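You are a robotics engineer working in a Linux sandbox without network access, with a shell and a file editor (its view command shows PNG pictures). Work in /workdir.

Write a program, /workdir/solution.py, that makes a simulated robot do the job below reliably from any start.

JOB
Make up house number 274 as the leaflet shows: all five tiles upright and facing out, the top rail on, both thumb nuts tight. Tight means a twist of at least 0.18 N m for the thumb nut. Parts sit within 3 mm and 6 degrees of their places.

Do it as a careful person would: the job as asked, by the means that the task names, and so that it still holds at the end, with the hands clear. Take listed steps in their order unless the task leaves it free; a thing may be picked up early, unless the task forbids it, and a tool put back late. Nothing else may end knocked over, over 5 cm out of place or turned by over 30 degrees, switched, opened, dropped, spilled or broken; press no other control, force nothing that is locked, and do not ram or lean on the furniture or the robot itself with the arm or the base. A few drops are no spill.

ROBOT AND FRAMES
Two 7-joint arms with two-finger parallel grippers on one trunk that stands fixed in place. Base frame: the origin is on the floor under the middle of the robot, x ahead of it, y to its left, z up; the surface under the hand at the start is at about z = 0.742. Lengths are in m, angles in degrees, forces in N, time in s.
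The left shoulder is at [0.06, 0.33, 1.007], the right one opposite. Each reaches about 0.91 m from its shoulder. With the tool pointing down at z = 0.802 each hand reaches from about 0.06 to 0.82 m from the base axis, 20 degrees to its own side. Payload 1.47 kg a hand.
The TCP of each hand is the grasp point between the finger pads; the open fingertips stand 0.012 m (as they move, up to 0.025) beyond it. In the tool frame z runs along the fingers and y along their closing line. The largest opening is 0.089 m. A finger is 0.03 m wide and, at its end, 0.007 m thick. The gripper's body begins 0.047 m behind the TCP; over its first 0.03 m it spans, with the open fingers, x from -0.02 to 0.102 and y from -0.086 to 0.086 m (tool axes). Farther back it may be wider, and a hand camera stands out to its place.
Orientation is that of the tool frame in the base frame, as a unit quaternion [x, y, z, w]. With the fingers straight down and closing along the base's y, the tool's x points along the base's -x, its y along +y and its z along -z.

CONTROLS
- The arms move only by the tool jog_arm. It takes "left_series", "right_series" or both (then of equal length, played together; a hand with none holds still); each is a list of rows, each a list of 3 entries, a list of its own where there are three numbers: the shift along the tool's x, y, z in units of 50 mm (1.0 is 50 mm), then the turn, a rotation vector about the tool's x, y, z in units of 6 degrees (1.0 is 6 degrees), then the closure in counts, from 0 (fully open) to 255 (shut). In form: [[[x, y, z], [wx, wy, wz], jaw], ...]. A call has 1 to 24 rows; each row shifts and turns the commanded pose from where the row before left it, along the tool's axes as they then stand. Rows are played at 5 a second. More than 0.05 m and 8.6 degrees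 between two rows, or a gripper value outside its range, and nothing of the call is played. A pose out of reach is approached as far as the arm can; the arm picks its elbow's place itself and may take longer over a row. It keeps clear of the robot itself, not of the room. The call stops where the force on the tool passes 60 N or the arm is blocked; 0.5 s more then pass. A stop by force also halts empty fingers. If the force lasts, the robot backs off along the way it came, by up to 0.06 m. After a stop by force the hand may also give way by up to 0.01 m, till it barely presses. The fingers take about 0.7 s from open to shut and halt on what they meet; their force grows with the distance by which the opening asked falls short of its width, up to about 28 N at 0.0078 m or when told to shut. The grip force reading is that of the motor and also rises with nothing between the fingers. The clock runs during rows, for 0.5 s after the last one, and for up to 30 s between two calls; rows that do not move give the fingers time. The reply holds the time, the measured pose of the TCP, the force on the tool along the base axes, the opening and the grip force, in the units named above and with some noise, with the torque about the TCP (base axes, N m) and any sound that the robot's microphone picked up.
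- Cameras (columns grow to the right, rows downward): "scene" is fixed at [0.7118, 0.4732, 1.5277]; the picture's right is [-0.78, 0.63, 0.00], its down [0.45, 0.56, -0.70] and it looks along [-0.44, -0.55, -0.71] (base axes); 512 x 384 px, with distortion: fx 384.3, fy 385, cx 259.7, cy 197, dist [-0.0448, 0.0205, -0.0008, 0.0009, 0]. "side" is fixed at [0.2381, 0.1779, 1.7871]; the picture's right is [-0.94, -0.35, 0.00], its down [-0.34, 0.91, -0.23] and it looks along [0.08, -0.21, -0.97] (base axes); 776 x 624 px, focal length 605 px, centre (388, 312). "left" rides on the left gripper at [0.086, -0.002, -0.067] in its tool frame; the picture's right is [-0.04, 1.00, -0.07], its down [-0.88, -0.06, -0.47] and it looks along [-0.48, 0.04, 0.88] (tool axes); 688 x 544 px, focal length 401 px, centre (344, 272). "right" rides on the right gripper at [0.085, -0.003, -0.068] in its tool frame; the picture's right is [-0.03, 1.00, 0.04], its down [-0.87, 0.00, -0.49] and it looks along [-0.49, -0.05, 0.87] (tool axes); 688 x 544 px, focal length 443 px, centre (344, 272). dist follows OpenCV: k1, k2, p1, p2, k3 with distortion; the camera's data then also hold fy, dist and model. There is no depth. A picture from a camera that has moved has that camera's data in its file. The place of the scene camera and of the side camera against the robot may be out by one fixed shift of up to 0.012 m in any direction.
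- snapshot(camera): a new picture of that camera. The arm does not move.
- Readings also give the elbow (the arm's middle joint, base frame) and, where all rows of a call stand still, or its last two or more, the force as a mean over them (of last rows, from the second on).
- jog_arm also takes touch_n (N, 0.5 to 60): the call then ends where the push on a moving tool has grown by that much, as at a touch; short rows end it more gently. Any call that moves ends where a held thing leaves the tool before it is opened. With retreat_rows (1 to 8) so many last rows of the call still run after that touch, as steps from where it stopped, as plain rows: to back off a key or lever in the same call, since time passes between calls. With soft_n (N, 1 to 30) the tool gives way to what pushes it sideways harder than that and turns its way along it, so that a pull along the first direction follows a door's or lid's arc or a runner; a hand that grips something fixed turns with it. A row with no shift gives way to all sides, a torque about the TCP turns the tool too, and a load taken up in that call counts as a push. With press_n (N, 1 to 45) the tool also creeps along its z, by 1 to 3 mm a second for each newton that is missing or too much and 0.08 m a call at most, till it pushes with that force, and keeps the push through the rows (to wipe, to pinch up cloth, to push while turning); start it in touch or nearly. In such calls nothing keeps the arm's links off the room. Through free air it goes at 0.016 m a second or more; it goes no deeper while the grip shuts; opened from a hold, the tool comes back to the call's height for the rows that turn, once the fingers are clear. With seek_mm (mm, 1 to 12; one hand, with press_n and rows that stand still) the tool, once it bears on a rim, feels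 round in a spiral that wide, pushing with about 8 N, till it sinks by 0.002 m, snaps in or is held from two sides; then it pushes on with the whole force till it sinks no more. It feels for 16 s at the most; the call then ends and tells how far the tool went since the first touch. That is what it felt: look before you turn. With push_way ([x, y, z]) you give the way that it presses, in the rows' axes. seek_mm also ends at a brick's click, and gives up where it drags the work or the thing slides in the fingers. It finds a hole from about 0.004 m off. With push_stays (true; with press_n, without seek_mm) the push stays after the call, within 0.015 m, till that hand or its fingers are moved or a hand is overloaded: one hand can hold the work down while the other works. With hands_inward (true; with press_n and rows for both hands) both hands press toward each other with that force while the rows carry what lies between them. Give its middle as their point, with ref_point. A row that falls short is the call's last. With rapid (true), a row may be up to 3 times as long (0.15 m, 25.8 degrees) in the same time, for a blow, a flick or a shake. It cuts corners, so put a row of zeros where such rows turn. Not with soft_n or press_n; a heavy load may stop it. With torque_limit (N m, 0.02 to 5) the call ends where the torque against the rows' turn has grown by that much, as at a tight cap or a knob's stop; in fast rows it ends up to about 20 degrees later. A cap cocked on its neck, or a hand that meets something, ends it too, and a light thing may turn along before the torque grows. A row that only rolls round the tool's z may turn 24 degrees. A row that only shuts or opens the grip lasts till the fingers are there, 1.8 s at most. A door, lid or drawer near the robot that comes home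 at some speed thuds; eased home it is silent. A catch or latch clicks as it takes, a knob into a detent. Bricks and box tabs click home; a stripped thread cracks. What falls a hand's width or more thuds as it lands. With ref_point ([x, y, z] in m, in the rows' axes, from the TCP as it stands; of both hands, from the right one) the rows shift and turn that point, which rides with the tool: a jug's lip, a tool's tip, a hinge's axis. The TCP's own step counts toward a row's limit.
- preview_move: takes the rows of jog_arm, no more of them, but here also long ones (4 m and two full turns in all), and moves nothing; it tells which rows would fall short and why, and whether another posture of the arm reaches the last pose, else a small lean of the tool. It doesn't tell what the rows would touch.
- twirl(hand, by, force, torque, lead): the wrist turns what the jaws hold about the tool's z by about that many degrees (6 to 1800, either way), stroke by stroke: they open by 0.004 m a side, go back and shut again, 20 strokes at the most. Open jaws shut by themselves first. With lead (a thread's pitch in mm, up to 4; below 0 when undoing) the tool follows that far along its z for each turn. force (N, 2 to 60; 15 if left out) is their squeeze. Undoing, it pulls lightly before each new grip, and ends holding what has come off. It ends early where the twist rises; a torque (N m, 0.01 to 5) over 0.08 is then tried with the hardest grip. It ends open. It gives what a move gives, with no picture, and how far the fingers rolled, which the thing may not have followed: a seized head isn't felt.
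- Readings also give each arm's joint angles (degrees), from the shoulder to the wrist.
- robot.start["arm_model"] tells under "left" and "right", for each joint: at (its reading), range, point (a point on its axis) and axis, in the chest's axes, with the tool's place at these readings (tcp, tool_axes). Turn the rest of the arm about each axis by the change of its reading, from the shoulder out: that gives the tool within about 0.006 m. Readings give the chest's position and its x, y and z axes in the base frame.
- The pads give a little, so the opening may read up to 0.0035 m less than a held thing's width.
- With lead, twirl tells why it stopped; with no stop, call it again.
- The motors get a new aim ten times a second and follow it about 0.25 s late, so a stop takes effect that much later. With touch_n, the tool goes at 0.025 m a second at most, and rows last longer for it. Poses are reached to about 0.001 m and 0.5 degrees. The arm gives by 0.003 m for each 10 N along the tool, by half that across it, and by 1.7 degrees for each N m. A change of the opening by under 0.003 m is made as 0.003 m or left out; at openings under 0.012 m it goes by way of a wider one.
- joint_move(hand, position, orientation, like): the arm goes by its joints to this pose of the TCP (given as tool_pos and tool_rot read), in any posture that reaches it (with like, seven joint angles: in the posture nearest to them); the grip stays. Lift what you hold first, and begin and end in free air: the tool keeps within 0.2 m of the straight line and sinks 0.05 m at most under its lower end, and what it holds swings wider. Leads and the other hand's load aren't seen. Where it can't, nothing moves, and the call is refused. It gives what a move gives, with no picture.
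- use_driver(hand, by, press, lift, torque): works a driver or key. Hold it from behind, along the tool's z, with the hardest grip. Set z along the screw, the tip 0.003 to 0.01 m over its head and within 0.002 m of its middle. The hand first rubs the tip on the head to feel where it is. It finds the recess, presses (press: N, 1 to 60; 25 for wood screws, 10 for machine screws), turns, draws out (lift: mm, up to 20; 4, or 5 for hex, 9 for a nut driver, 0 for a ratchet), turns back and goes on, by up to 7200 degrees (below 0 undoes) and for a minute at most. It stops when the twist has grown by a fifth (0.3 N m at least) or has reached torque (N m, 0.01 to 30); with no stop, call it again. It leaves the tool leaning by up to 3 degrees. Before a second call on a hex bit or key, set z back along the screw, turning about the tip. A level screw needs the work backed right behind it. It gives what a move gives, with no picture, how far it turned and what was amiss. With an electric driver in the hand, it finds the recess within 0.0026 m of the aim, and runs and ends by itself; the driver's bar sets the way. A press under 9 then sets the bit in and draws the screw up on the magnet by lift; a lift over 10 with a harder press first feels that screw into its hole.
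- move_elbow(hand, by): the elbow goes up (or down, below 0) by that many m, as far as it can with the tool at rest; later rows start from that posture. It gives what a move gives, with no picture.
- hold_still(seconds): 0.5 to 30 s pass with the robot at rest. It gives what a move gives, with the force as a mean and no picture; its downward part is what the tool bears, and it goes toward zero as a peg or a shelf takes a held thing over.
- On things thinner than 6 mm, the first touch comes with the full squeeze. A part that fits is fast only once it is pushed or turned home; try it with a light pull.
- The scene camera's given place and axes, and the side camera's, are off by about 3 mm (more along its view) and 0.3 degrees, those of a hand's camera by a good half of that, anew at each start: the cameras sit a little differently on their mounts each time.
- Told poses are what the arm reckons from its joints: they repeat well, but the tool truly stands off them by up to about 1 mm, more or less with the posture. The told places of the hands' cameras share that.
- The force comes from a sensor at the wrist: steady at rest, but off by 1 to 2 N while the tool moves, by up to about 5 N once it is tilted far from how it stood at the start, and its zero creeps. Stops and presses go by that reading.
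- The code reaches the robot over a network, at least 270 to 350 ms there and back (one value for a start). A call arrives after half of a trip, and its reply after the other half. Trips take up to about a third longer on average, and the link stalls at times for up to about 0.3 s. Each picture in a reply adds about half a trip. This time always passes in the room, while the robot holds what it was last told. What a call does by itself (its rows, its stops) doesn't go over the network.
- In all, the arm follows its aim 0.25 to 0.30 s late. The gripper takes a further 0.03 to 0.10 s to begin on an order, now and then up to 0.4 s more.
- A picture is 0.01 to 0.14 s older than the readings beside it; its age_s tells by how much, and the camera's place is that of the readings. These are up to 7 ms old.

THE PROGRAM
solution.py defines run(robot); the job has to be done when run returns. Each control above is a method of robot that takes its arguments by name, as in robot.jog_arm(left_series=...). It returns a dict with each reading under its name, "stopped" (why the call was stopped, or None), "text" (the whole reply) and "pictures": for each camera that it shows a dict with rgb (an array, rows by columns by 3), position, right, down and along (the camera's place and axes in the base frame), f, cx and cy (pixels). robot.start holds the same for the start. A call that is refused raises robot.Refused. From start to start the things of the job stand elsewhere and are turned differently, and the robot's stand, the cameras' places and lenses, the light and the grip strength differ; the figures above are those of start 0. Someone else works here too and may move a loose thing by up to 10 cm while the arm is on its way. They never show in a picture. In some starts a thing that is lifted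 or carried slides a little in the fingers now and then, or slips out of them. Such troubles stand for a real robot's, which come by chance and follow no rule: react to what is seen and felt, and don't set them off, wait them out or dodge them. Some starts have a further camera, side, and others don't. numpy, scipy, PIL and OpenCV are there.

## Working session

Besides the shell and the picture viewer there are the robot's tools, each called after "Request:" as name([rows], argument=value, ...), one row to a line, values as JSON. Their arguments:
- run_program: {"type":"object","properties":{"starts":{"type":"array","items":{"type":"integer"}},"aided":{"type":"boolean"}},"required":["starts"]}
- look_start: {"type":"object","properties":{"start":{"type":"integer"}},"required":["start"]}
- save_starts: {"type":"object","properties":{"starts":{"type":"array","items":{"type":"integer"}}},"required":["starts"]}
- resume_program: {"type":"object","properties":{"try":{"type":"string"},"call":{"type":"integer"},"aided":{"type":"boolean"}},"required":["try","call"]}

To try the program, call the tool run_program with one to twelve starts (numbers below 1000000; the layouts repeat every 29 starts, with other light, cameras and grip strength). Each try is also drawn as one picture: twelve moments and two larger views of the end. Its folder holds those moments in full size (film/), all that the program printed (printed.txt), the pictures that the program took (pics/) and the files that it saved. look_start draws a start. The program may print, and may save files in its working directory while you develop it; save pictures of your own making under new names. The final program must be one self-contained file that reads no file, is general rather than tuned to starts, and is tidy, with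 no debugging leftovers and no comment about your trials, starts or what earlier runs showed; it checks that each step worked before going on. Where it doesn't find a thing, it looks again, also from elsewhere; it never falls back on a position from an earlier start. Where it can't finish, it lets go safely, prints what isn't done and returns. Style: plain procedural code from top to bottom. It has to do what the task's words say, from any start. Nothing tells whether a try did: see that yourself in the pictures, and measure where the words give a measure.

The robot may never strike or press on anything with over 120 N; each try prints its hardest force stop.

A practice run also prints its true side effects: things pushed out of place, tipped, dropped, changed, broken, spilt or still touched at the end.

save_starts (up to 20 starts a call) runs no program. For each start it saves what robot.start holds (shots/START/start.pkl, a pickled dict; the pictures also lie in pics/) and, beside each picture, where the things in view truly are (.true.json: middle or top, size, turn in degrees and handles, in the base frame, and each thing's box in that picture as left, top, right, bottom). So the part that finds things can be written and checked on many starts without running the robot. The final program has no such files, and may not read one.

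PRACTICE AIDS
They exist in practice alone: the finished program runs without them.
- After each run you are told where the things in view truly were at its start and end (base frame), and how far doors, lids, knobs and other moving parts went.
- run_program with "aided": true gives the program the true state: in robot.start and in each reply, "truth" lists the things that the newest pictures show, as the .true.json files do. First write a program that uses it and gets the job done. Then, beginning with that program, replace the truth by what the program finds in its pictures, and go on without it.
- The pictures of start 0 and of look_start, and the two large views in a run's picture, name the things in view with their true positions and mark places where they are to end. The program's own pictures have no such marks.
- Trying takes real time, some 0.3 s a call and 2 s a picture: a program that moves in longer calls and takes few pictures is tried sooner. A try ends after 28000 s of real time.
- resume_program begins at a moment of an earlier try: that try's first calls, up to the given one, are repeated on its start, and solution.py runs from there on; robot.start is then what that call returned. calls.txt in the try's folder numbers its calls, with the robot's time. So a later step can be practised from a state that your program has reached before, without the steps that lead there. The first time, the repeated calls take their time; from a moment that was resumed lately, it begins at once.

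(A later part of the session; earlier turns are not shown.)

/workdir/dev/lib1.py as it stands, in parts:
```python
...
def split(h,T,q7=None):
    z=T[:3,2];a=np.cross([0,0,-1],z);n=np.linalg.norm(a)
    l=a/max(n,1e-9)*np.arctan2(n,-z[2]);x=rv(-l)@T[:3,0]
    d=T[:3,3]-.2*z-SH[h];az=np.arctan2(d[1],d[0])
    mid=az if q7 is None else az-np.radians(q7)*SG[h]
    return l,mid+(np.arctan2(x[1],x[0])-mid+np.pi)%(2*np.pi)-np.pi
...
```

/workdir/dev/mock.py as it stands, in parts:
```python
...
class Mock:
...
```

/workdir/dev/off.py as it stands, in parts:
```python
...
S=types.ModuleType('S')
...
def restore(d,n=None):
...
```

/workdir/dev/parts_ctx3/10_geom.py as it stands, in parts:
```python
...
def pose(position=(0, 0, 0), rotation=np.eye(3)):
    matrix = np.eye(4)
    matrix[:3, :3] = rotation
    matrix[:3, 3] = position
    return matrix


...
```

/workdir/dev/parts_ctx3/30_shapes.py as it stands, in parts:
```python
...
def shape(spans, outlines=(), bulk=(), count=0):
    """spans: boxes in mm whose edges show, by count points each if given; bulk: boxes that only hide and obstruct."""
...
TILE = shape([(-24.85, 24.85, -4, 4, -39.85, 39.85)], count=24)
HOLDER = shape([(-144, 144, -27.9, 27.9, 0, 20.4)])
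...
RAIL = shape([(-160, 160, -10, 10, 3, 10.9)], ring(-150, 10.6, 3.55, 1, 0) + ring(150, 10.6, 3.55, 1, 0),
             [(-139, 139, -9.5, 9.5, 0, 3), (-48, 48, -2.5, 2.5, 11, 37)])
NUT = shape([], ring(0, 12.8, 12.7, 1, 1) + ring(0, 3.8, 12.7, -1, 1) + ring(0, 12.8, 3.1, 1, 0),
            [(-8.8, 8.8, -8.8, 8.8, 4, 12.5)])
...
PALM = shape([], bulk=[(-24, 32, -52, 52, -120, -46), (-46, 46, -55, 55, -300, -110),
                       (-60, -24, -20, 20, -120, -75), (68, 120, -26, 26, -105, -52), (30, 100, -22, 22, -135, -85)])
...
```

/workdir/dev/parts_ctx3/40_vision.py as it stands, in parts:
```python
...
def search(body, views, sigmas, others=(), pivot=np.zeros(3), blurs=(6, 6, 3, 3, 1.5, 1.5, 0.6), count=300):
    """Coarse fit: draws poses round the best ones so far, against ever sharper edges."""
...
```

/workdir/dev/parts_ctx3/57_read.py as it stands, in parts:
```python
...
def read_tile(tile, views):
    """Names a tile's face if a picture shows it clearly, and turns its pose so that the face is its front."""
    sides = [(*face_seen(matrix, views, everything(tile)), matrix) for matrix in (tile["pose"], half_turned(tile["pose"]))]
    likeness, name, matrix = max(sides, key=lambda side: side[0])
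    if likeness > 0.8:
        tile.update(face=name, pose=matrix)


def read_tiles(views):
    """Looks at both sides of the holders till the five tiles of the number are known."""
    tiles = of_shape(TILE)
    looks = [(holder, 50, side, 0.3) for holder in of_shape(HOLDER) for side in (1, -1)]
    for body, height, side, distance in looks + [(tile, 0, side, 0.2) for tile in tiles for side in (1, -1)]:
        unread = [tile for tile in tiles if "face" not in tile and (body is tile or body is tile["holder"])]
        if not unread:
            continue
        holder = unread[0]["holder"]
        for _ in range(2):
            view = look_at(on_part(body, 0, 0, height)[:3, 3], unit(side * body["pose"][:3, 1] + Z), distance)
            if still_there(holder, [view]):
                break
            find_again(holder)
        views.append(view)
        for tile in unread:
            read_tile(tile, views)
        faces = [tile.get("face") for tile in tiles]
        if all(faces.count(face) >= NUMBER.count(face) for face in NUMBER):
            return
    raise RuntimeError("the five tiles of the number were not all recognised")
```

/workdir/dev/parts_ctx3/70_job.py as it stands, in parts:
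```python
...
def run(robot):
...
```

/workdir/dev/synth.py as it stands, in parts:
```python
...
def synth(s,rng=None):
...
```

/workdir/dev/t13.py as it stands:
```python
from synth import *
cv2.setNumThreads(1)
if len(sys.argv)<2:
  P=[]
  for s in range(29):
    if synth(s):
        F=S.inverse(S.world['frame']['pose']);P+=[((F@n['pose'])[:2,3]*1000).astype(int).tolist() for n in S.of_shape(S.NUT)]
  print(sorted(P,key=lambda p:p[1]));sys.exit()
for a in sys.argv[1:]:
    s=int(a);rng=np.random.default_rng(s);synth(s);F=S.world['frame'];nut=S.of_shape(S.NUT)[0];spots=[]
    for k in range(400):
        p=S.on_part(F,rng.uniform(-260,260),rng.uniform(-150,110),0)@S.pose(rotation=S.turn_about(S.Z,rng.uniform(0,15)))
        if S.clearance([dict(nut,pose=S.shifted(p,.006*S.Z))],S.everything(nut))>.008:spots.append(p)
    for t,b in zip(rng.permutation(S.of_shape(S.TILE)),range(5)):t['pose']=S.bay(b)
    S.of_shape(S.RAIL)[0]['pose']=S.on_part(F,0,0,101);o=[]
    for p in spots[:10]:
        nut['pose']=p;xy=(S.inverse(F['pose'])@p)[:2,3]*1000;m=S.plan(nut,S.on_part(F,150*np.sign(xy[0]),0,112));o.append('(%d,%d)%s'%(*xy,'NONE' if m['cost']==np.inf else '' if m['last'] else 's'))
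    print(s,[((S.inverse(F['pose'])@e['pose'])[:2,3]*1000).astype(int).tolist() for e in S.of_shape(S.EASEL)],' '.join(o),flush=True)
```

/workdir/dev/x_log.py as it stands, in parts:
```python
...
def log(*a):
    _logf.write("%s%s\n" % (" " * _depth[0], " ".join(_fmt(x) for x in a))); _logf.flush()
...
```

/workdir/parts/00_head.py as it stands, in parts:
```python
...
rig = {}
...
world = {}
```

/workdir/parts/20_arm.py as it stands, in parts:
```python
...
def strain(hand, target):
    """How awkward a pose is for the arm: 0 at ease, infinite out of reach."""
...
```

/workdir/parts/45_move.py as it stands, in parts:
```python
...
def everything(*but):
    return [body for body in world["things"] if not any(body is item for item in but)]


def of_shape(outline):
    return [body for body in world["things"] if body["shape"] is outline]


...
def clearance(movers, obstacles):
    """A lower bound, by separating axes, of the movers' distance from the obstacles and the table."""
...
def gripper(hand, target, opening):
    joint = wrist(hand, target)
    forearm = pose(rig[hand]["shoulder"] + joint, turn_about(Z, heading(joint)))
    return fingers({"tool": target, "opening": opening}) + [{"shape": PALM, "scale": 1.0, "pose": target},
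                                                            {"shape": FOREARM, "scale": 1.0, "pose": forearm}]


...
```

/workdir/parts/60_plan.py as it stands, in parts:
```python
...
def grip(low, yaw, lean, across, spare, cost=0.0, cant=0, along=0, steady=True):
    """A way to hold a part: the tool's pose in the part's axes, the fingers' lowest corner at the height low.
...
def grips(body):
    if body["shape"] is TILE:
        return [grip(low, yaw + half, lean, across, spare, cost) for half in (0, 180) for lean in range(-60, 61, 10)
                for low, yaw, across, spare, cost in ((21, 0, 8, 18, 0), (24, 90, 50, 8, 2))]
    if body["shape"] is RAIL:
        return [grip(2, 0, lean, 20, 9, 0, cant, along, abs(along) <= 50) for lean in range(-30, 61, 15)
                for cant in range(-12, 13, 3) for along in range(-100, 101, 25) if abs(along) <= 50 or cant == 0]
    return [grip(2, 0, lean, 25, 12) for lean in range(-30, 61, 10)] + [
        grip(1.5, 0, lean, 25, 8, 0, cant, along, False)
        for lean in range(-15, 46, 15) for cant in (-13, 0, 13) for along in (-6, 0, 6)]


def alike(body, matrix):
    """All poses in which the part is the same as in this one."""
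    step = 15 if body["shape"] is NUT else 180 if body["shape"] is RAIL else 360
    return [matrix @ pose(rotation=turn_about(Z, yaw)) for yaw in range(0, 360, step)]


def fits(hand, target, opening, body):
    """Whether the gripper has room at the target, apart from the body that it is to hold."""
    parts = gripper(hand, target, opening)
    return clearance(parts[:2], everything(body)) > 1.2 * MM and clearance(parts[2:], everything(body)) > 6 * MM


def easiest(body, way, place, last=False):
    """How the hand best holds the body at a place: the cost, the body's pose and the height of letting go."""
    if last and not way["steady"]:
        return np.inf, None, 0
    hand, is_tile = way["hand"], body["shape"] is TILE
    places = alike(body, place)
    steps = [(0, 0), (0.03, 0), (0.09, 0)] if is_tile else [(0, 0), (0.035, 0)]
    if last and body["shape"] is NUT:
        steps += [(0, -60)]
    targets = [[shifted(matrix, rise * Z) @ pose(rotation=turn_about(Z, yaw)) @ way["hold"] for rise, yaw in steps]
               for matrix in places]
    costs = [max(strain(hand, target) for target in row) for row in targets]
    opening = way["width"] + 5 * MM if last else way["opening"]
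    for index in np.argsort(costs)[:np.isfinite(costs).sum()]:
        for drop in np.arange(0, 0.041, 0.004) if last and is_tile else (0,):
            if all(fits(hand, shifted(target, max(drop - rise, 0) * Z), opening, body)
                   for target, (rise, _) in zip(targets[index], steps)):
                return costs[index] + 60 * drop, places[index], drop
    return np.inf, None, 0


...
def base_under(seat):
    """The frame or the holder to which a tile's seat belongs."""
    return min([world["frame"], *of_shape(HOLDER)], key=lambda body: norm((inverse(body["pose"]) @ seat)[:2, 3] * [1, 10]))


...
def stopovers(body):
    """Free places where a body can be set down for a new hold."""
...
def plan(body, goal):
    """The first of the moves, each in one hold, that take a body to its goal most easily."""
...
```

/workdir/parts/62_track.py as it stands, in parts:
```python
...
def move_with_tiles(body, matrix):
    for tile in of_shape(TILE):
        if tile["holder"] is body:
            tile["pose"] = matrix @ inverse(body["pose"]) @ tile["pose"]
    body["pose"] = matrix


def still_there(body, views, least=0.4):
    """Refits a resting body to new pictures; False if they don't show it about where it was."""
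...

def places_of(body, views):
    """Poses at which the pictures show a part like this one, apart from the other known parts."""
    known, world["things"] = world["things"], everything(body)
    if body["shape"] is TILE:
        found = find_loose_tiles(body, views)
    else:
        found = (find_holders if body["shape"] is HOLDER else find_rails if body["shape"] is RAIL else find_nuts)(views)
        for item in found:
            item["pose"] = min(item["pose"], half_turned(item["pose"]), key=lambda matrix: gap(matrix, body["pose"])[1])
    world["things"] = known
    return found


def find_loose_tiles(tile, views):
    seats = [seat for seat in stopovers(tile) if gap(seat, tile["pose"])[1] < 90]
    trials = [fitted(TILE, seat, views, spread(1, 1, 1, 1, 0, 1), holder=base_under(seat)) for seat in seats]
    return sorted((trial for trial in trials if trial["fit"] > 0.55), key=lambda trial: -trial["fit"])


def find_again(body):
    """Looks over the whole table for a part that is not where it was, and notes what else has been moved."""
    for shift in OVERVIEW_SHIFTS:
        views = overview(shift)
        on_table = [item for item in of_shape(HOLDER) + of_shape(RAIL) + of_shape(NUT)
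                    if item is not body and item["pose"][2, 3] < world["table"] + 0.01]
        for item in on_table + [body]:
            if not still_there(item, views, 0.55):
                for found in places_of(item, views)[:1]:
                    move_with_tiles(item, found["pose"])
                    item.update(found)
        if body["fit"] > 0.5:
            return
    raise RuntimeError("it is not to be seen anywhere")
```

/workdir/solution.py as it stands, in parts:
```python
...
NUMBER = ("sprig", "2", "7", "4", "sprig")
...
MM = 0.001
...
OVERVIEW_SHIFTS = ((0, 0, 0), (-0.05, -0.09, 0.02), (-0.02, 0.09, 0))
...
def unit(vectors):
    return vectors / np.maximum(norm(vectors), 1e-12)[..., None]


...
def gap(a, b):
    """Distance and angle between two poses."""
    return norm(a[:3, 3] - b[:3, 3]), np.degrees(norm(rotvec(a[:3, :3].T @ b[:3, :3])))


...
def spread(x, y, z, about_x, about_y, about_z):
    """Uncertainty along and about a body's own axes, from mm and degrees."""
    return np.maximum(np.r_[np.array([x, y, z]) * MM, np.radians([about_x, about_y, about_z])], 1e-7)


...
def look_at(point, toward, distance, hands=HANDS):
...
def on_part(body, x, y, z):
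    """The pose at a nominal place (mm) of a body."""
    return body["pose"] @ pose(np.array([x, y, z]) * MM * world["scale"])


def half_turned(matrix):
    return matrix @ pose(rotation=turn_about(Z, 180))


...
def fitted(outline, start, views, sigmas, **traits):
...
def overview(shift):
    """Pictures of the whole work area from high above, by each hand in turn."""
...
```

```bash
cd /workdir && cat > dev/t11.py <<'E'
from off import *
import itertools
restore('runs/023_start88');F=S.world['frame'];nut=S.of_shape(S.NUT)[1];E=S.everything(nut)
out=[]
for lean,along,cant in itertools.product(range(-15,46,15),(-6,0,6),(-20,-13,0,13,20)):
  w=S.grip(1.5,0,lean,25,8,0,cant,along)
  for k,m in enumerate(S.alike(nut,S.pose(nut['pose'][:3,3],F['pose'][:3,:3]))):
    st=min(S.strain(h,m@w['hold']) for h in S.HANDS)
    if st==np.inf:continue
    P=S.gripper('left',m@w['hold'],w['opening']);f=S.clearance(P[:2],E)
    if f>0:
        c=[S.clearance([dict(P[2],shape=dict(boxes=b[None]))],E) for b in S.PALM['boxes']]
        out.append((round(min(min(c),f*5)*1000,1),lean,along,cant,k*15,round(f*1000,1),np.round(np.array(c)*1000),round(st,1)))
for o in sorted(out,key=lambda o:-o[0])[:10]:print(*o)
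E
timeout 500 python3 dev/t11.py
```

```text
4.3 0 6 -20 105 0.9 [24. 29.  4.  8. 40.] 0.0
4.2 15 6 -20 90 1.2 [ 4. 22. 14. 26. 40.] 0.0
3.4 0 0 -13 90 1.5 [18. 26.  6.  3. 36.] 0.0
2.7 15 6 -13 90 1.7 [ 3. 16.  4. 29. 40.] 0.0
2.0 15 6 -20 75 1.2 [ 2. 28. 26. 18. 40.] 0.0
1.7 15 6 -20 60 1.2 [ 2. 36. 36. 18. 40.] 0.0
0.9 0 0 -20 90 0.9 [18. 33. 19.  1. 33.] 0.0
-0.3 0 -6 20 285 0.9 [16. 29. 40. -0.  9.] 1.9
-0.9 15 6 -20 105 1.2 [ 3. 17. -1. 40. 40.] 0.0
-1.6 15 0 -20 90 1.2 [-2. 24. 14. 31. 40.] 0.0
```

```bash
cd /workdir && python3 - <<'E'
p='/workdir/parts/30_shapes.py'; s=open(p).read()
a=s.index('PALM = '); b=s.index('FOREARM')
s=s[:a]+'''PALM = shape([], bulk=[(-22, 24, -52, 52, -77, -46), (-30, 32, -52, 52, -120, -77), (-46, 46, -55, 55, -300, -110),
                       (-60, -24, -20, 20, -120, -76), (30, 100, -22, 22, -135, -85),
                       (68, 103, -26, 26, -77, -52), (68, 118, -26, 26, -105, -77)])
'''+s[b:]
open(p,'w').write(s)
p='/workdir/parts/60_plan.py'; s=open(p).read()
s=s.replace('def fits(hand, target, opening, body):','def fits(hand, target, opening, body, margin=6 * MM):').replace('everything(body)) > 6 * MM','everything(body)) > margin')
s=s.replace('''    opening = way["width"] + 5 * MM if last else way["opening"]
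''','''    opening, margin = way["width"] + 5 * MM if last else way["opening"], (6 if way["steady"] else 3) * MM
''').replace('* Z), opening, body)\n','* Z), opening, body, margin)\n')
s=s.replace('''        grip(1.5, 0, lean, 25, 8, 0, cant, along, False)
        for lean in range(-15, 46, 15) for cant in (-13, 0, 13)''','''        grip(1.7, 0, lean, 25, 8, 0, cant, along, False)
        for lean in (-20, -10, 0, 10, 25, 45) for cant in (-15, 0, 15)''')
open(p,'w').write(s)

p='/workdir/parts/62_track.py'; s=open(p).read()
a=s.index('def places_of'); 
s=s[:a]+'''def places_of(body, views):
    """Bodies like this one that the pictures show, apart from the other known ones."""
    known, world["things"] = world["things"], everything(body)
    found = [fitted(body["shape"], body["pose"], views, spread(2, 2, 2 * (body["pose"][2, 3] > world["table"] + 0.02), 0, 0, 1))]
    if body["shape"] is TILE:
        found += [fitted(TILE, seat, views, spread(1, 1, 1, 1, 0, 1), holder=base_under(seat))
                  for seat in stopovers(body) if gap(seat, body["pose"])[1] < 90]
    else:
        found += (find_holders if body["shape"] is HOLDER else find_rails if body["shape"] is RAIL else find_nuts)(views)
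        for item in found:
            item["pose"] = min(item["pose"], half_turned(item["pose"]), key=lambda matrix: gap(matrix, body["pose"])[1])
    world["things"] = known
    return found


def find_again(body):
    """Looks over the whole table for a part that is not where it was, and notes what else has been moved."""
    for shift in OVERVIEW_SHIFTS:
        views = overview(shift)
        on_table = [item for item in of_shape(HOLDER) + of_shape(RAIL) + of_shape(NUT)
                    if item is not body and item["pose"][2, 3] < world["table"] + 0.02]
        for item in on_table + [body]:
            best = max(places_of(item, views), key=lambda found: found["fit"])
            if best["fit"] > 0.55:
                move_with_tiles(item, best["pose"])
                item.update(best)
                if item is body:
                    return
    raise RuntimeError("it is not to be seen anywhere")


'''
open(p,'w').write(s)

p='/workdir/parts/57_read.py'; s=open(p).read()
a=s.index('def read_tiles'); 
s=s[:a]+'''def read_tiles(views):
    """Looks at both sides of the holders, then at single tiles, till the five tiles of the number are known."""
    tiles, holders = of_shape(TILE), of_shape(HOLDER)
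    for bodies, height, distance in ((holders, 50, 0.3), (holders, 50, 0.26), (tiles, 0, 0.2)):
        for body, side in itertools.product(bodies, (1, -1)):
            unread = [tile for tile in tiles if "face" not in tile and (body is tile or body is tile["holder"])]
            if unread:
                views.append(look_at(on_part(body, 0, 0, height)[:3, 3], unit(side * body["pose"][:3, 1] + Z), distance))
                if not still_there(unread[0]["holder"], views[-1:]):
                    find_again(unread[0]["holder"])
            for tile in unread:
                read_tile(tile, views)
            faces = [tile.get("face") for tile in tiles]
            if all(faces.count(face) >= NUMBER.count(face) for face in NUMBER):
                return
        find_again(holders[0])
    raise RuntimeError("the five tiles of the number were not all recognised")


'''
open(p,'w').write(s)
E
cat > dev/t11.py <<'E'
from off import *
restore('runs/023_start88');F=S.world['frame']
for n,x in zip(S.of_shape(S.NUT),(150,-150)):
    t0=time.time();m=S.plan(n,S.on_part(F,x,0,112));print(m['cost'],m['hand'],m['hold'][:3].round(3).tolist(),m['last'],time.time()-t0)
E
python3 dev/t11.py; (timeout 500 python3 dev/t8.py 2 14 19 28 & timeout 500 python3 dev/t8.py 12 17 23 27 ; wait); bash dev/build.sh dev/x_log.py dev/x_1.py; grep -c while solution.py; python3 -m pyflakes solution.py 2>&1 | head; cat dev/mock.py
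```

```text
14.0 right [[1.0, 0.0, 0.0, 0.0], [0.0, -1.0, 0.0, 0.0], [0.0, 0.0, -1.0, 0.027]] True 1.667015552520752
64.0 left [[1.0, 0.0, 0.0, 0.0], [0.0, -0.966, -0.259, 0.006], [0.0, 0.259, -0.966, 0.03]] False 13.81680178642273
12 --
17 --
23 r7/10 c0 | r7/0 c0 | r7/0 c0 | r7/0 c0 | r7/20 c1 | R r18/15 c0 | N r23/0 c0 | N r23/0 c0  [6s]
27 l7/40 c5 | r48/20 c4 d32 | r48/30 c7 d16 | l48/30 c8 d16 | r48/30 c4 d16 | R r19/45 cant3 c6 | N l24/20 c1 | N r24/20 c1  [5s]
2 r7/20 c1 | r7/10 c22>r7/40 c4 | r7/20 c2 | r7/20 c3 | r7/40 c3 | R r18/0 o-75 c25>r18/30 c2 | N l23/10 c0 | N r23/30 c2  [16s]
14 r7/20 c1 | r7/0 c0 | r7/20 c2 | r7/20 c1 | r7/0 c0 | R r18/15 c0 | N r23/10 c0 | N r23/0 c0  [6s]
19 l48/30 c5 d32 | l7/0 c19>r48/30 c5 d32 | l48/40 c5 d16 | l48/40 c5 d16 | r7/50 c9 d4 | R r19/45 cant6 o-31 c13 | N l24/40 c2 | N r24/30 c1  [5s]
28 l50/40 c6 d36 | r50/30 c5 d36 | l50/40 c6 d16 | l8/10 c20>r50/40 c5 d16 | r50/30 c5 d16 | R r20/46 cant9 o-31 c21 | N l25/40 c2 | N r25/30 c1  [9s]
0
python3.13: No module named pyflakes
"""Kinematic stand-in for the robot: no physics; snapshots replay saved pictures."""
import sys,pickle,glob,types,time,os
sys.path.insert(0,'/workdir/dev')
from tools import *
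from scipy.spatial.transform import Rotation as Ro
class Mock:
    class Refused(Exception):pass
    def __init__(s,n,d):
        s.start=pickle.load(open(f'/workdir/shots/{n}/start.pkl','rb'));s.r={k:v for k,v in s.start.items() if k!='pictures'}
        s.pics={h:[f for f in sorted(glob.glob(f'{d}/pics/*_{h}.png')) if '/000_' not in f] for h in('left','right')};s.k=0
    def jog_arm(s,left_series=None,right_series=None,**o):
        s.r=dict(s.r,stopped=None,text='')
        for h,rows in(('left',left_series),('right',right_series)):
            if not rows:continue
            assert len(rows)<=24
            p=np.array(s.r[h+'_tool_pos']);R=Ro.from_quat(s.r[h+'_tool_rot'])
            for a,b,c in rows:
                k=3 if o.get('rapid') else 1
                assert np.linalg.norm(a)<=k and np.linalg.norm(b)*6<=8.6*k,(a,b)
                p=p+R.apply(np.array(a)*.05);R=R*Ro.from_rotvec(np.radians(np.array(b)*6))
            s.r.update({h+'_tool_pos':p,h+'_tool_rot':R.as_quat(),h+'_grip_width':.0889*(1-c/255),h+'_joint angles':[0]*7,'time_s':s.r['time_s']+.2*len(rows)+.8})
        return s.r
    def move_elbow(s,**o):return s.r
    def preview_move(s,**o):return dict(text='every row is in reach')
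    def snapshot(s,camera):
        s.k+=1;return dict(pictures={camera:load(s.pics[camera][s.k%len(s.pics[camera])])},text='')
if __name__=='__main__':
    os.makedirs('/tmp/mock',exist_ok=True);os.chdir('/tmp/mock');G={}
    exec(compile(open('/workdir/solution.py').read(),'solution.py','exec'),G)
    G['run'](Mock(int(sys.argv[1]),f'/workdir/runs/007_start{sys.argv[1]}'))
```

```bash
cd /workdir && cat > dev/mock2.py <<'E'
"logic smoke test: stubbed vision, random stops and failures"
from synth import *
from mock import Mock
import collections
cv2.setNumThreads(1)
C=collections.Counter()
for n in 'show find_again set_on_table set_aside clear_away run_down is_home set_rail set_nut set_tile'.split():
    def w(f,n=n):
        def g(*a,**k):C[n]+=1;return f(*a,**k)
        return g
    setattr(S,n,w(getattr(S,n)))
set_up=S.set_up
for a in sys.argv[1:]:
    s=int(a);rng=np.random.default_rng(s);S.set_up=set_up;synth(s%29);m=Mock(s%29,'/workdir/runs/007_start0');S.rig['robot']=m
    j=m.jog_arm
    def jog(j=j,**k):
        r=j(**k)
        if rng.random()<(.8 if 'torque_limit' in k or k.get('touch_n')==8 else .03):r['stopped']='x'
        return r
    m.jog_arm=jog
    S.set_up=S.survey=S.read_tiles=S.search=S.refine=lambda *a,**k:None
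    S.agreement=lambda *a:.8 if rng.random()<.9 else .1
    S.holds=lambda m:rng.random()<.985
    S.face_seen=lambda M,*a:(.9,min(S.of_shape(S.TILE),key=lambda t:S.gap(t['pose'],M)[0])['face'])
    S.patches=lambda *a,**k:[]
    S.run(m);print(dict(C),flush=True)
E
(timeout 500 python3 dev/mock2.py 0 29 5 & timeout 500 python3 dev/mock2.py 1 2; wait) 2>&1 | cut -c1-250
```

```text
Not done: the top rail, the left thumb nut, the right thumb nut. Stopped at the first of these: it does not go into its place.
{'set_tile': 6, 'is_home': 5, 'show': 19, 'set_rail': 26, 'set_aside': 9, 'set_on_table': 9, 'find_again': 1, 'clear_away': 1}
Not done: the top rail, the left thumb nut, the right thumb nut. Stopped at the first of these: it does not go into its place.
{'set_tile': 5, 'is_home': 5, 'set_rail': 30, 'show': 20, 'set_aside': 10, 'set_on_table': 10, 'clear_away': 1}
Not done: the top rail, the left thumb nut, the right thumb nut. Stopped at the first of these: it does not go into its place.
{'set_tile': 13, 'is_home': 10, 'show': 35, 'set_rail': 50, 'set_aside': 19, 'set_on_table': 18, 'find_again': 2, 'clear_away': 2}
Not done: the top rail, the left thumb nut, the right thumb nut. Stopped at the first of these: it does not go into its place.
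{'set_tile': 10, 'is_home': 10, 'set_rail': 54, 'show': 37, 'set_aside': 18, 'set_on_table': 18, 'clear_away': 2, 'find_again': 2}
Not done: the top rail, the left thumb nut, the right thumb nut. Stopped at the first of these: it does not go into its place.
{'set_tile': 15, 'is_home': 15, 'set_rail': 74, 'show': 53, 'set_aside': 27, 'set_on_table': 27, 'clear_away': 3, 'find_again': 7}
```

```bash
cd /workdir && sed -i "s/^        return r$/        for h in S.HANDS:\n            if k.get('press_n')==8 and h+'_series' in k:r[h+'_tool_pos']=r[h+'_tool_pos']-[0,0,.006]\n        return r/" dev/mock2.py && (timeout 500 python3 dev/mock2.py 0 29 & timeout 500 python3 dev/mock2.py 1; wait) 2>&1 | cut -c1-250
```

```text
Done: the five tiles and the rail are in place, and both nuts are tight.
{'set_tile': 5, 'is_home': 8, 'set_rail': 1, 'set_nut': 3, 'show': 1, 'run_down': 3, 'find_again': 1, 'clear_away': 1}
Done: the five tiles and the rail are in place, and both nuts are tight.
{'set_tile': 6, 'is_home': 8, 'show': 3, 'set_rail': 1, 'set_aside': 3, 'set_on_table': 3, 'set_nut': 2, 'run_down': 2, 'clear_away': 1}
Done: the five tiles and the rail are in place, and both nuts are tight.
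{'set_tile': 10, 'is_home': 16, 'set_rail': 2, 'set_nut': 5, 'show': 1, 'run_down': 5, 'find_again': 1, 'clear_away': 2}
```

Request:
run_program(starts=[88,89,99,102,104,106,114,100])

```text
start 88: the program ran to its end; ended at 884 s after 350 calls; force stops 0; side effects: none; picture: runs/026_start88/film.png
truly, at the start (base frame, m): sprig tile middle [0.389, -0.178, 0.778], turned 105.0 degrees; number two tile middle [0.339, 0.231, 0.778], turned -85.0 degrees; number seven tile middle [0.41, -0.246, 0.778], turned -73.0 degrees; number four tile middle [0.346, 0.16, 0.778], turned -85.0 degrees; sprig tile middle [0.36, 0.019, 0.778], turned 97.0 degrees; top rail middle [0.493, -0.095, 0.75], turned -88.0 degrees; thumb nut middle [0.631, 0.137, 0.738], turned -25.0 degrees; thumb nut middle [0.681, -0.127, 0.738], turned 161.0 degrees; number five tile middle [0.43, -0.314, 0.778], turned -73.0 degrees; number nine tile middle [0.353, 0.09, 0.778], turned -85.0 degrees; slotted holder middle [0.4, -0.212, 0.742], turned -73.0 degrees; number one tile middle [0.369, -0.109, 0.778], turned -73.0 degrees; slotted holder middle [0.35, 0.125, 0.742], turned -85.0 degrees; sign frame middle [0.594, -0.028, 0.798], turned -85.0 degrees; star piece middle [0.521, -0.557, 0.738], turned -108.0 degrees
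truly, at the end (base frame, m): sprig tile middle [0.584, 0.081, 0.795], turned -85.0 degrees; number two tile middle [0.588, 0.026, 0.795], turned -85.0 degrees; number seven tile middle [0.593, -0.028, 0.795], turned -85.0 degrees; number four tile middle [0.598, -0.084, 0.795], turned -85.0 degrees; sprig tile middle [0.604, -0.139, 0.795], turned -85.0 degrees; top rail middle [0.593, -0.029, 0.849], turned -85.0 degrees; thumb nut middle [0.581, 0.119, 0.849], turned 174.0 degrees; thumb nut middle [0.607, -0.176, 0.849], turned 101.0 degrees; number five tile middle [0.43, -0.314, 0.778], turned -73.0 degrees
Done: the five tiles and the rail are in place, and both nuts are tight.

start 89: the program ran to its end; ended at 901 s after 433 calls; force stops 0; side effects: none; picture: runs/026_start89/film.png
truly, at the start (base frame, m): sprig tile middle [0.515, -0.2, 0.788], turned -69.0 degrees; number two tile middle [0.468, -0.073, 0.788], turned -69.0 degrees; number seven tile middle [0.639, -0.328, 0.788], turned 141.0 degrees; number four tile middle [0.444, -0.01, 0.788], turned 111.0 degrees; sprig tile middle [0.691, -0.371, 0.788], turned 141.0 degrees; top rail middle [0.611, -0.051, 0.761], turned 130.0 degrees; thumb nut middle [0.438, 0.063, 0.75], turned -86.0 degrees; thumb nut middle [0.762, -0.302, 0.75], turned -70.0 degrees; number one tile middle [0.587, -0.285, 0.788], turned -39.0 degrees; number nine tile middle [0.492, -0.136, 0.788], turned -69.0 degrees; slotted holder middle [0.665, -0.349, 0.754], turned -39.0 degrees; slotted holder middle [0.48, -0.105, 0.754], turned -69.0 degrees; number five tile middle [0.743, -0.414, 0.788], turned -39.0 degrees; sign frame middle [0.727, -0.106, 0.807], turned -51.0 degrees
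truly, at the end (base frame, m): sprig tile middle [0.661, -0.024, 0.804], turned -51.0 degrees; number two tile middle [0.694, -0.064, 0.804], turned -51.0 degrees; number seven tile middle [0.727, -0.107, 0.804], turned -51.0 degrees; number four tile middle [0.444, -0.009, 0.788], turned 112.0 degrees; sprig tile middle [0.794, -0.187, 0.804], turned -51.0 degrees; top rail middle [0.611, -0.051, 0.761], turned 130.0 degrees; thumb nut middle [0.438, 0.063, 0.75], turned -86.0 degrees; thumb nut middle [0.762, -0.302, 0.75], turned -70.0 degrees
Not done: tile 4, the top rail, the left thumb nut, the right thumb nut. Stopped at the first of these: it does not go into its place.

start 99: the program ran to its end; ended at 389 s after 149 calls; force stops 0; side effects: none; picture: runs/026_start99/film.png
truly, at the start (base frame, m): sprig tile middle [0.381, 0.027, 0.792], turned -47.0 degrees; number two tile middle [0.429, -0.027, 0.792], turned -47.0 degrees; number seven tile middle [0.527, -0.133, 0.792], turned 134.0 degrees; number four tile middle [0.658, -0.33, 0.792], turned -54.0 degrees; sprig tile middle [0.616, -0.271, 0.792], turned 126.0 degrees; top rail middle [0.622, -0.037, 0.764], turned -52.0 degrees; thumb nut middle [0.419, -0.135, 0.752], turned -67.0 degrees; thumb nut middle [0.86, -0.346, 0.752], turned 100.0 degrees; number one tile middle [0.573, -0.213, 0.792], turned -54.0 degrees; number five tile middle [0.701, -0.388, 0.792], turned -54.0 degrees; slotted holder middle [0.637, -0.301, 0.756], turned -54.0 degrees; number nine tile middle [0.478, -0.08, 0.792], turned -47.0 degrees; slotted holder middle [0.454, -0.053, 0.756], turned -47.0 degrees; sign frame middle [0.692, -0.035, 0.812], turned -49.0 degrees;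 leaflet middle [0.832, 0.024, 0.88], turned -47.0 degrees
truly, at the end (base frame, m): sprig tile middle [0.619, 0.05, 0.809], turned -49.0 degrees; number two tile middle [0.655, 0.008, 0.809], turned -48.0 degrees; number seven tile middle [0.692, -0.034, 0.809], turned -49.0 degrees; number four tile middle [0.729, -0.077, 0.809], turned -49.0 degrees; sprig tile middle [0.767, -0.121, 0.809], turned -49.0 degrees; top rail middle [0.622, -0.037, 0.764], turned -52.0 degrees; thumb nut middle [0.419, -0.135, 0.752], turned -67.0 degrees; thumb nut middle [0.86, -0.346, 0.752], turned 100.0 degrees
Not done: the top rail, the left thumb nut, the right thumb nut. Stopped at the first of these: no hand can take it to its place.

start 102: the program ran to its end; ended at 707 s after 279 calls; force stops 0; side effects: sign two broken; picture: runs/026_start102/film.png
truly, at the start (base frame, m): sprig tile middle [0.412, 0.038, 0.778], turned 143.0 degrees; number two tile middle [0.524, -0.045, 0.778], turned 143.0 degrees; number seven tile middle [0.696, -0.2, 0.778], turned 138.0 degrees; number four tile middle [0.356, 0.08, 0.778], turned 143.0 degrees; sprig tile middle [0.644, -0.153, 0.778], turned 138.0 degrees; top rail middle [0.604, 0.066, 0.75], turned -52.0 degrees; thumb nut middle [0.473, 0.162, 0.739], turned 28.0 degrees; thumb nut middle [0.875, -0.092, 0.739], turned 160.0 degrees; number nine tile middle [0.468, -0.003, 0.778], turned -37.0 degrees; number one tile middle [0.593, -0.106, 0.778], turned -42.0 degrees; slotted holder middle [0.44, 0.017, 0.742], turned -37.0 degrees; slotted holder middle [0.67, -0.177, 0.742], turned -42.0 degrees; sign frame middle [0.704, 0.071, 0.797], turned -45.0 degrees; number five tile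 middle [0.747, -0.247, 0.778], turned -42.0 degrees
truly, at the end (base frame, m): sprig tile middle [0.605, 0.017, 0.771], turned -44.0 degrees; number two tile middle [-6.318, -4.581, -60.013], turned 119.0 degrees; number seven tile middle [0.696, -0.2, 0.778], turned 138.0 degrees; number four tile middle [0.355, 0.081, 0.778], turned 143.0 degrees; sprig tile middle [0.78, -0.005, 0.794], turned -45.0 degrees; top rail middle [0.604, 0.066, 0.75], turned -52.0 degrees; thumb nut middle [0.473, 0.162, 0.739], turned 28.0 degrees; thumb nut middle [0.875, -0.092, 0.739], turned 160.0 degrees
Not done: tile 2, tile 7, tile 4, the top rail, the left thumb nut, the right thumb nut. Stopped at the first of these: it does not go into its place.

start 104: the program ran to its end; ended at 1037 s after 386 calls; force stops 0; side effects: none; picture: runs/026_start104/film.png
truly, at the start (base frame, m): sprig tile middle [0.346, 0.134, 0.784], turned 137.0 degrees; number two tile middle [0.594, -0.191, 0.784], turned 123.0 degrees; number seven tile middle [0.452, 0.034, 0.784], turned 138.0 degrees; number four tile middle [0.293, 0.183, 0.784], turned 137.0 degrees; sprig tile middle [0.634, -0.252, 0.784], turned 124.0 degrees; top rail middle [0.622, 0.01, 0.755], turned -59.0 degrees; thumb nut middle [0.485, 0.169, 0.743], turned 48.0 degrees; thumb nut middle [0.729, -0.188, 0.743], turned 67.0 degrees; number one tile middle [0.553, -0.131, 0.784], turned -56.0 degrees; number nine tile middle [0.399, 0.084, 0.784], turned -43.0 degrees; slotted holder middle [0.373, 0.109, 0.747], turned -43.0 degrees; slotted holder middle [0.614, -0.221, 0.747], turned -56.0 degrees; number five tile middle [0.675, -0.312, 0.784], turned -56.0 degrees; sign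 frame middle [0.68, 0.062, 0.804], turned -52.0 degrees
truly, at the end (base frame, m): sprig tile middle [0.611, 0.15, 0.801], turned -52.0 degrees; number two tile middle [0.646, 0.107, 0.801], turned -52.0 degrees; number seven tile middle [0.68, 0.063, 0.801], turned -52.0 degrees; number four tile middle [0.715, 0.018, 0.801], turned -52.0 degrees; sprig tile middle [0.75, -0.026, 0.801], turned -52.0 degrees; top rail middle [0.681, 0.062, 0.857], turned -52.0 degrees; thumb nut middle [0.587, 0.181, 0.857], turned -77.0 degrees; thumb nut middle [0.774, -0.057, 0.857], turned 35.0 degrees
Done: the five tiles and the rail are in place, and both nuts are tight.

start 106: the program ran to its end; ended at 371 s after 148 calls; force stops 0; side effects: none; picture: runs/026_start106/film.png
truly, at the start (base frame, m): sprig tile middle [0.573, -0.141, 0.779], turned 95.0 degrees; number two tile middle [0.618, 0.225, 0.779], turned -98.0 degrees; number seven tile middle [0.598, 0.087, 0.779], turned -97.0 degrees; number four tile middle [0.627, 0.294, 0.779], turned 82.0 degrees; sprig tile middle [0.579, -0.21, 0.779], turned 96.0 degrees; top rail middle [0.677, 0.001, 0.751], turned -101.0 degrees; thumb nut middle [0.753, 0.171, 0.74], turned -6.0 degrees; thumb nut middle [0.701, -0.185, 0.74], turned 57.0 degrees; number five tile middle [0.586, -0.28, 0.779], turned -84.0 degrees; number one tile middle [0.566, -0.072, 0.779], turned -84.0 degrees; slotted holder middle [0.576, -0.176, 0.743], turned -84.0 degrees; number nine tile middle [0.608, 0.156, 0.779], turned -98.0 degrees; slotted holder middle [0.613, 0.191, 0.743], turned -98.0 degrees; star piece middle [0.612, -0.485, 0.74], turned -63.0 degrees
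truly, at the end (base frame, m): sprig tile middle [0.808, 0.118, 0.795], turned -97.0 degrees; number two tile middle [0.803, 0.063, 0.795], turned -96.0 degrees; number seven tile middle [0.598, 0.087, 0.779], turned -97.0 degrees; number four tile middle [0.627, 0.294, 0.779], turned 82.0 degrees; sprig tile middle [0.783, -0.097, 0.795], turned -96.0 degrees; top rail middle [0.677, 0.001, 0.751], turned -101.0 degrees; thumb nut middle [0.753, 0.171, 0.74], turned -6.0 degrees; thumb nut middle [0.701, -0.185, 0.74], turned 57.0 degrees; corner piece middle [0.496, -0.562, 0.739], turned -67.0 degrees
Not done: tile 2, tile 7, tile 4, the top rail, the left thumb nut, the right thumb nut. Stopped at the first of these: no hand can take it to its place.

start 114: the program ran to its end; ended at 968 s after 354 calls; force stops 0; side effects: none; picture: runs/026_start114/film.png
truly, at the start (base frame, m): sprig tile middle [0.564, 0.194, 0.783], turned 100.0 degrees; number two tile middle [0.551, 0.263, 0.783], turned -80.0 degrees; number seven tile middle [0.532, -0.341, 0.783], turned 89.0 degrees; number four tile middle [0.534, -0.271, 0.783], turned 88.0 degrees; sprig tile middle [0.589, 0.057, 0.783], turned 102.0 degrees; top rail middle [0.68, 0.111, 0.755], turned 90.0 degrees; thumb nut middle [0.62, 0.274, 0.744], turned -64.0 degrees; thumb nut middle [0.6, -0.183, 0.744], turned 3.0 degrees; number nine tile middle [0.576, 0.125, 0.783], turned -80.0 degrees; number one tile middle [0.535, -0.201, 0.783], turned -91.0 degrees; slotted holder middle [0.57, 0.16, 0.748], turned -80.0 degrees; slotted holder middle [0.533, -0.306, 0.748], turned -91.0 degrees; number five tile middle [0.531, -0.411, 0.783], turned -91.0 degrees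; sign frame middle [0.753, -0.041, 0.802], turned -89.0 degrees
truly, at the end (base frame, m): sprig tile middle [0.752, 0.068, 0.8], turned -89.0 degrees; number two tile middle [0.753, 0.013, 0.8], turned -89.0 degrees; number seven tile middle [0.754, -0.042, 0.8], turned -89.0 degrees; number four tile middle [0.755, -0.096, 0.8], turned -89.0 degrees; sprig tile middle [0.755, -0.151, 0.8], turned -89.0 degrees; top rail middle [0.752, -0.041, 0.853], turned 91.0 degrees; thumb nut middle [0.751, 0.104, 0.853], turned 54.0 degrees; thumb nut middle [0.755, -0.187, 0.853], turned 34.0 degrees; number five tile middle [0.531, -0.411, 0.783], turned -91.0 degrees
Done: the five tiles and the rail are in place, and both nuts are tight.

start 100: the program ran to its end; ended at 952 s after 361 calls; force stops 0; side effects: none; picture: runs/026_start100/film.png
truly, at the start (base frame, m): sprig tile middle [0.345, 0.225, 0.783], turned 143.0 degrees; number two tile middle [0.517, 0.098, 0.783], turned 143.0 degrees; number seven tile middle [0.402, 0.183, 0.783], turned -37.0 degrees; number four tile middle [0.655, -0.066, 0.783], turned -47.0 degrees; sprig tile middle [0.704, -0.118, 0.783], turned 133.0 degrees; top rail middle [0.697, 0.015, 0.755], turned 123.0 degrees; thumb nut middle [0.68, 0.127, 0.743], turned 80.0 degrees; thumb nut middle [0.778, 0.027, 0.743], turned -157.0 degrees; number nine tile middle [0.459, 0.14, 0.783], turned -37.0 degrees; slotted holder middle [0.431, 0.162, 0.747], turned -37.0 degrees; number one tile middle [0.607, -0.013, 0.783], turned -47.0 degrees
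truly, at the end (base frame, m): sprig tile middle [0.63, 0.256, 0.8], turned -44.0 degrees; number two tile middle [0.67, 0.217, 0.8], turned -44.0 degrees; number seven tile middle [0.709, 0.179, 0.8], turned -44.0 degrees; number four tile middle [0.749, 0.14, 0.8], turned -44.0 degrees; sprig tile middle [0.788, 0.101, 0.8], turned -44.0 degrees; top rail middle [0.708, 0.178, 0.854], turned 136.0 degrees; thumb nut middle [0.603, 0.282, 0.854], turned 49.0 degrees; thumb nut middle [0.816, 0.075, 0.854], turned 107.0 degrees
Done: the five tiles and the rail are in place, and both nuts are tight.
```

```bash
cd /workdir; cat > dev/h.sh <<'E'
#!/bin/bash
# high-level log on one line per move
python3 - "$@" <<'P'
import sys,re
for d in sys.argv[1:]:
    o='== '+d
    for l in open('/workdir/runs/'+d+'/log.txt'):
        l=l.strip();m=re.match(r'#(\d+)',l)
        if m:
            n=m[1]
            if 'heard' in l:o+=' [#%s %s]'%(n,l[l.index('heard'):][:30])
            if re.search('leaves|left the|slip|REFUSED|blocked',l):o+=' [#%s %s]'%(n,l[-60:])
        if l.startswith('>take'):
            b=re.search(r'>take ([A-Z]+\w*)',l)[1];h=re.search(r'hold=<(\S+) \S+ \S+ y(\S+) t(\S+)@(\S+)>',l)
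            o+='\n#%s %s %s y%d l%d%s w%.0f%s'%(n,b,re.search(r'hand=(\w)',l)[1],float(h[2]),float(h[3]),'' if abs((float(h[4])-float(h[2])+180)%360-180)<90 else '-',1000*float(re.search(r'width=(\S+)',l)[1]),'' if 'last=True' in l else ' via')
        elif l.startswith('<sink'):o+=' s%.0f'%(1000*float(l.split()[1]))
        elif l.startswith('<show'):o+=' SHOW#%s(%s)'%(n,l[-3:])
        elif l.startswith('<is_home'):o+=' home%s(%s)'%(l.split()[1][0],l[-3:])
        elif l.startswith('<find_again'):o+=' FIND#%s(%s)'%(n,l[-3:])
        elif re.match('<(take|deliver|run_down) False',l):o+=' %sF#%s(%s)'%(l.split()[0][1:],n,l[-3:])
    print(o)
P
E
chmod +x dev/h.sh; dev/h.sh 026_start{89,102,106}
```

```text
== 026_start89
#34 TILEsprig l y0 l20 w8 s42 s-0 homeT(.80)
#58 TILEsprig r y90 l20 w47 s58 SHOW#80(.76) s42 s32 homeT(.73)
#90 TILE2 l y0 l30 w8 s42 s1 homeT(.84)
#115 TILE7 r y180 l20- w8 s43 s0 homeT(.87)
#137 TILE4 r y0 l40 w8 [#147 ng left the tool; the commanded pose is now the measured one] takeF#147(.74) FIND#170(.80)
#170 TILE4 r y0 l30 w8 [#183 rm REFUSED row 1 steps farther than a row can; nothing moved] SHOW#185(.74) SHOW#189(.74) deliverF#191(.74) s1 s1
#200 TILE4 r y0 l50 w8 [#212 rm REFUSED row 1 steps farther than a row can; nothing moved] SHOW#213(.72) SHOW#219(.78) deliverF#221(.78) s2 s2
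#230 TILE4 r y0 l20 w8 [#241 rm REFUSED row 1 steps farther than a row can; nothing moved] SHOW#243(.74) SHOW#247(.74) deliverF#249(.74) s15 s15 s4 s4
#268 TILE4 r y180 l20- w8 [#270 rm REFUSED row 1 steps farther than a row can; nothing moved] takeF#270(.74) [#283 rm REFUSED row 1 steps farther than a row can; nothing moved] FIND#294(.65)
#294 TILE4 r y-90 l20- w47 takeF#297(.65) FIND#322(.80)
#322 TILE4 r y-90 l30- w47 takeF#324(.80) FIND#345(.81)
#345 TILE4 r y0 l40 w8 [#357 rm REFUSED row 1 steps farther than a row can; nothing moved] SHOW#358(.75) SHOW#360(.75) deliverF#361(.75) s2 s0
#369 TILE4 r y0 l30 w8 [#381 rm REFUSED row 1 steps farther than a row can; nothing moved] SHOW#383(.71) SHOW#387(.71) deliverF#389(.71) s15 s15 s3 s3
#407 TILE4 r y0 l50 w8 [#419 rm REFUSED row 1 steps farther than a row can; nothing moved] SHOW#420(.74) SHOW#422(.74) deliverF#423(.74) s1 s0
== 026_start102
#29 TILEsprig l y180 l10- w8 s64 SHOW#52(.51) s68 SHOW#66(.83) s44 s1 homeT(.79)
#80 TILEsprig r y180 l0- w8 via s2 s-0
#100 TILEsprig l y0 l40 w8 s44 s1 homeT(.83)
#126 TILE2 l y180 l10- w8 [#140 ng left the tool; the commanded pose is now the measured one] deliverF#140(.72) [#141 heard: crash] FIND#185(.58)
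#185 TILE2 l y0 l10- w8 s53 s53 s53 s53 s53 SHOW#229(.48) SHOW#235(.48) deliverF#236(.48) s74 SHOW#250(.48) s74 SHOW#264(.50) s75 deliverF#272(.50)
== 026_start106
#30 TILEsprig r y0 l0 w8 via s1 s0
#50 TILEsprig l y90 l30 w48 s43 s33 homeT(.76)
#74 TILEsprig r y180 l50 w8 s44 s1 homeT(.81)
#97 TILE2 l y90 l40 w48 s44 s17 homeF(.56) FIND#146(.82)
```

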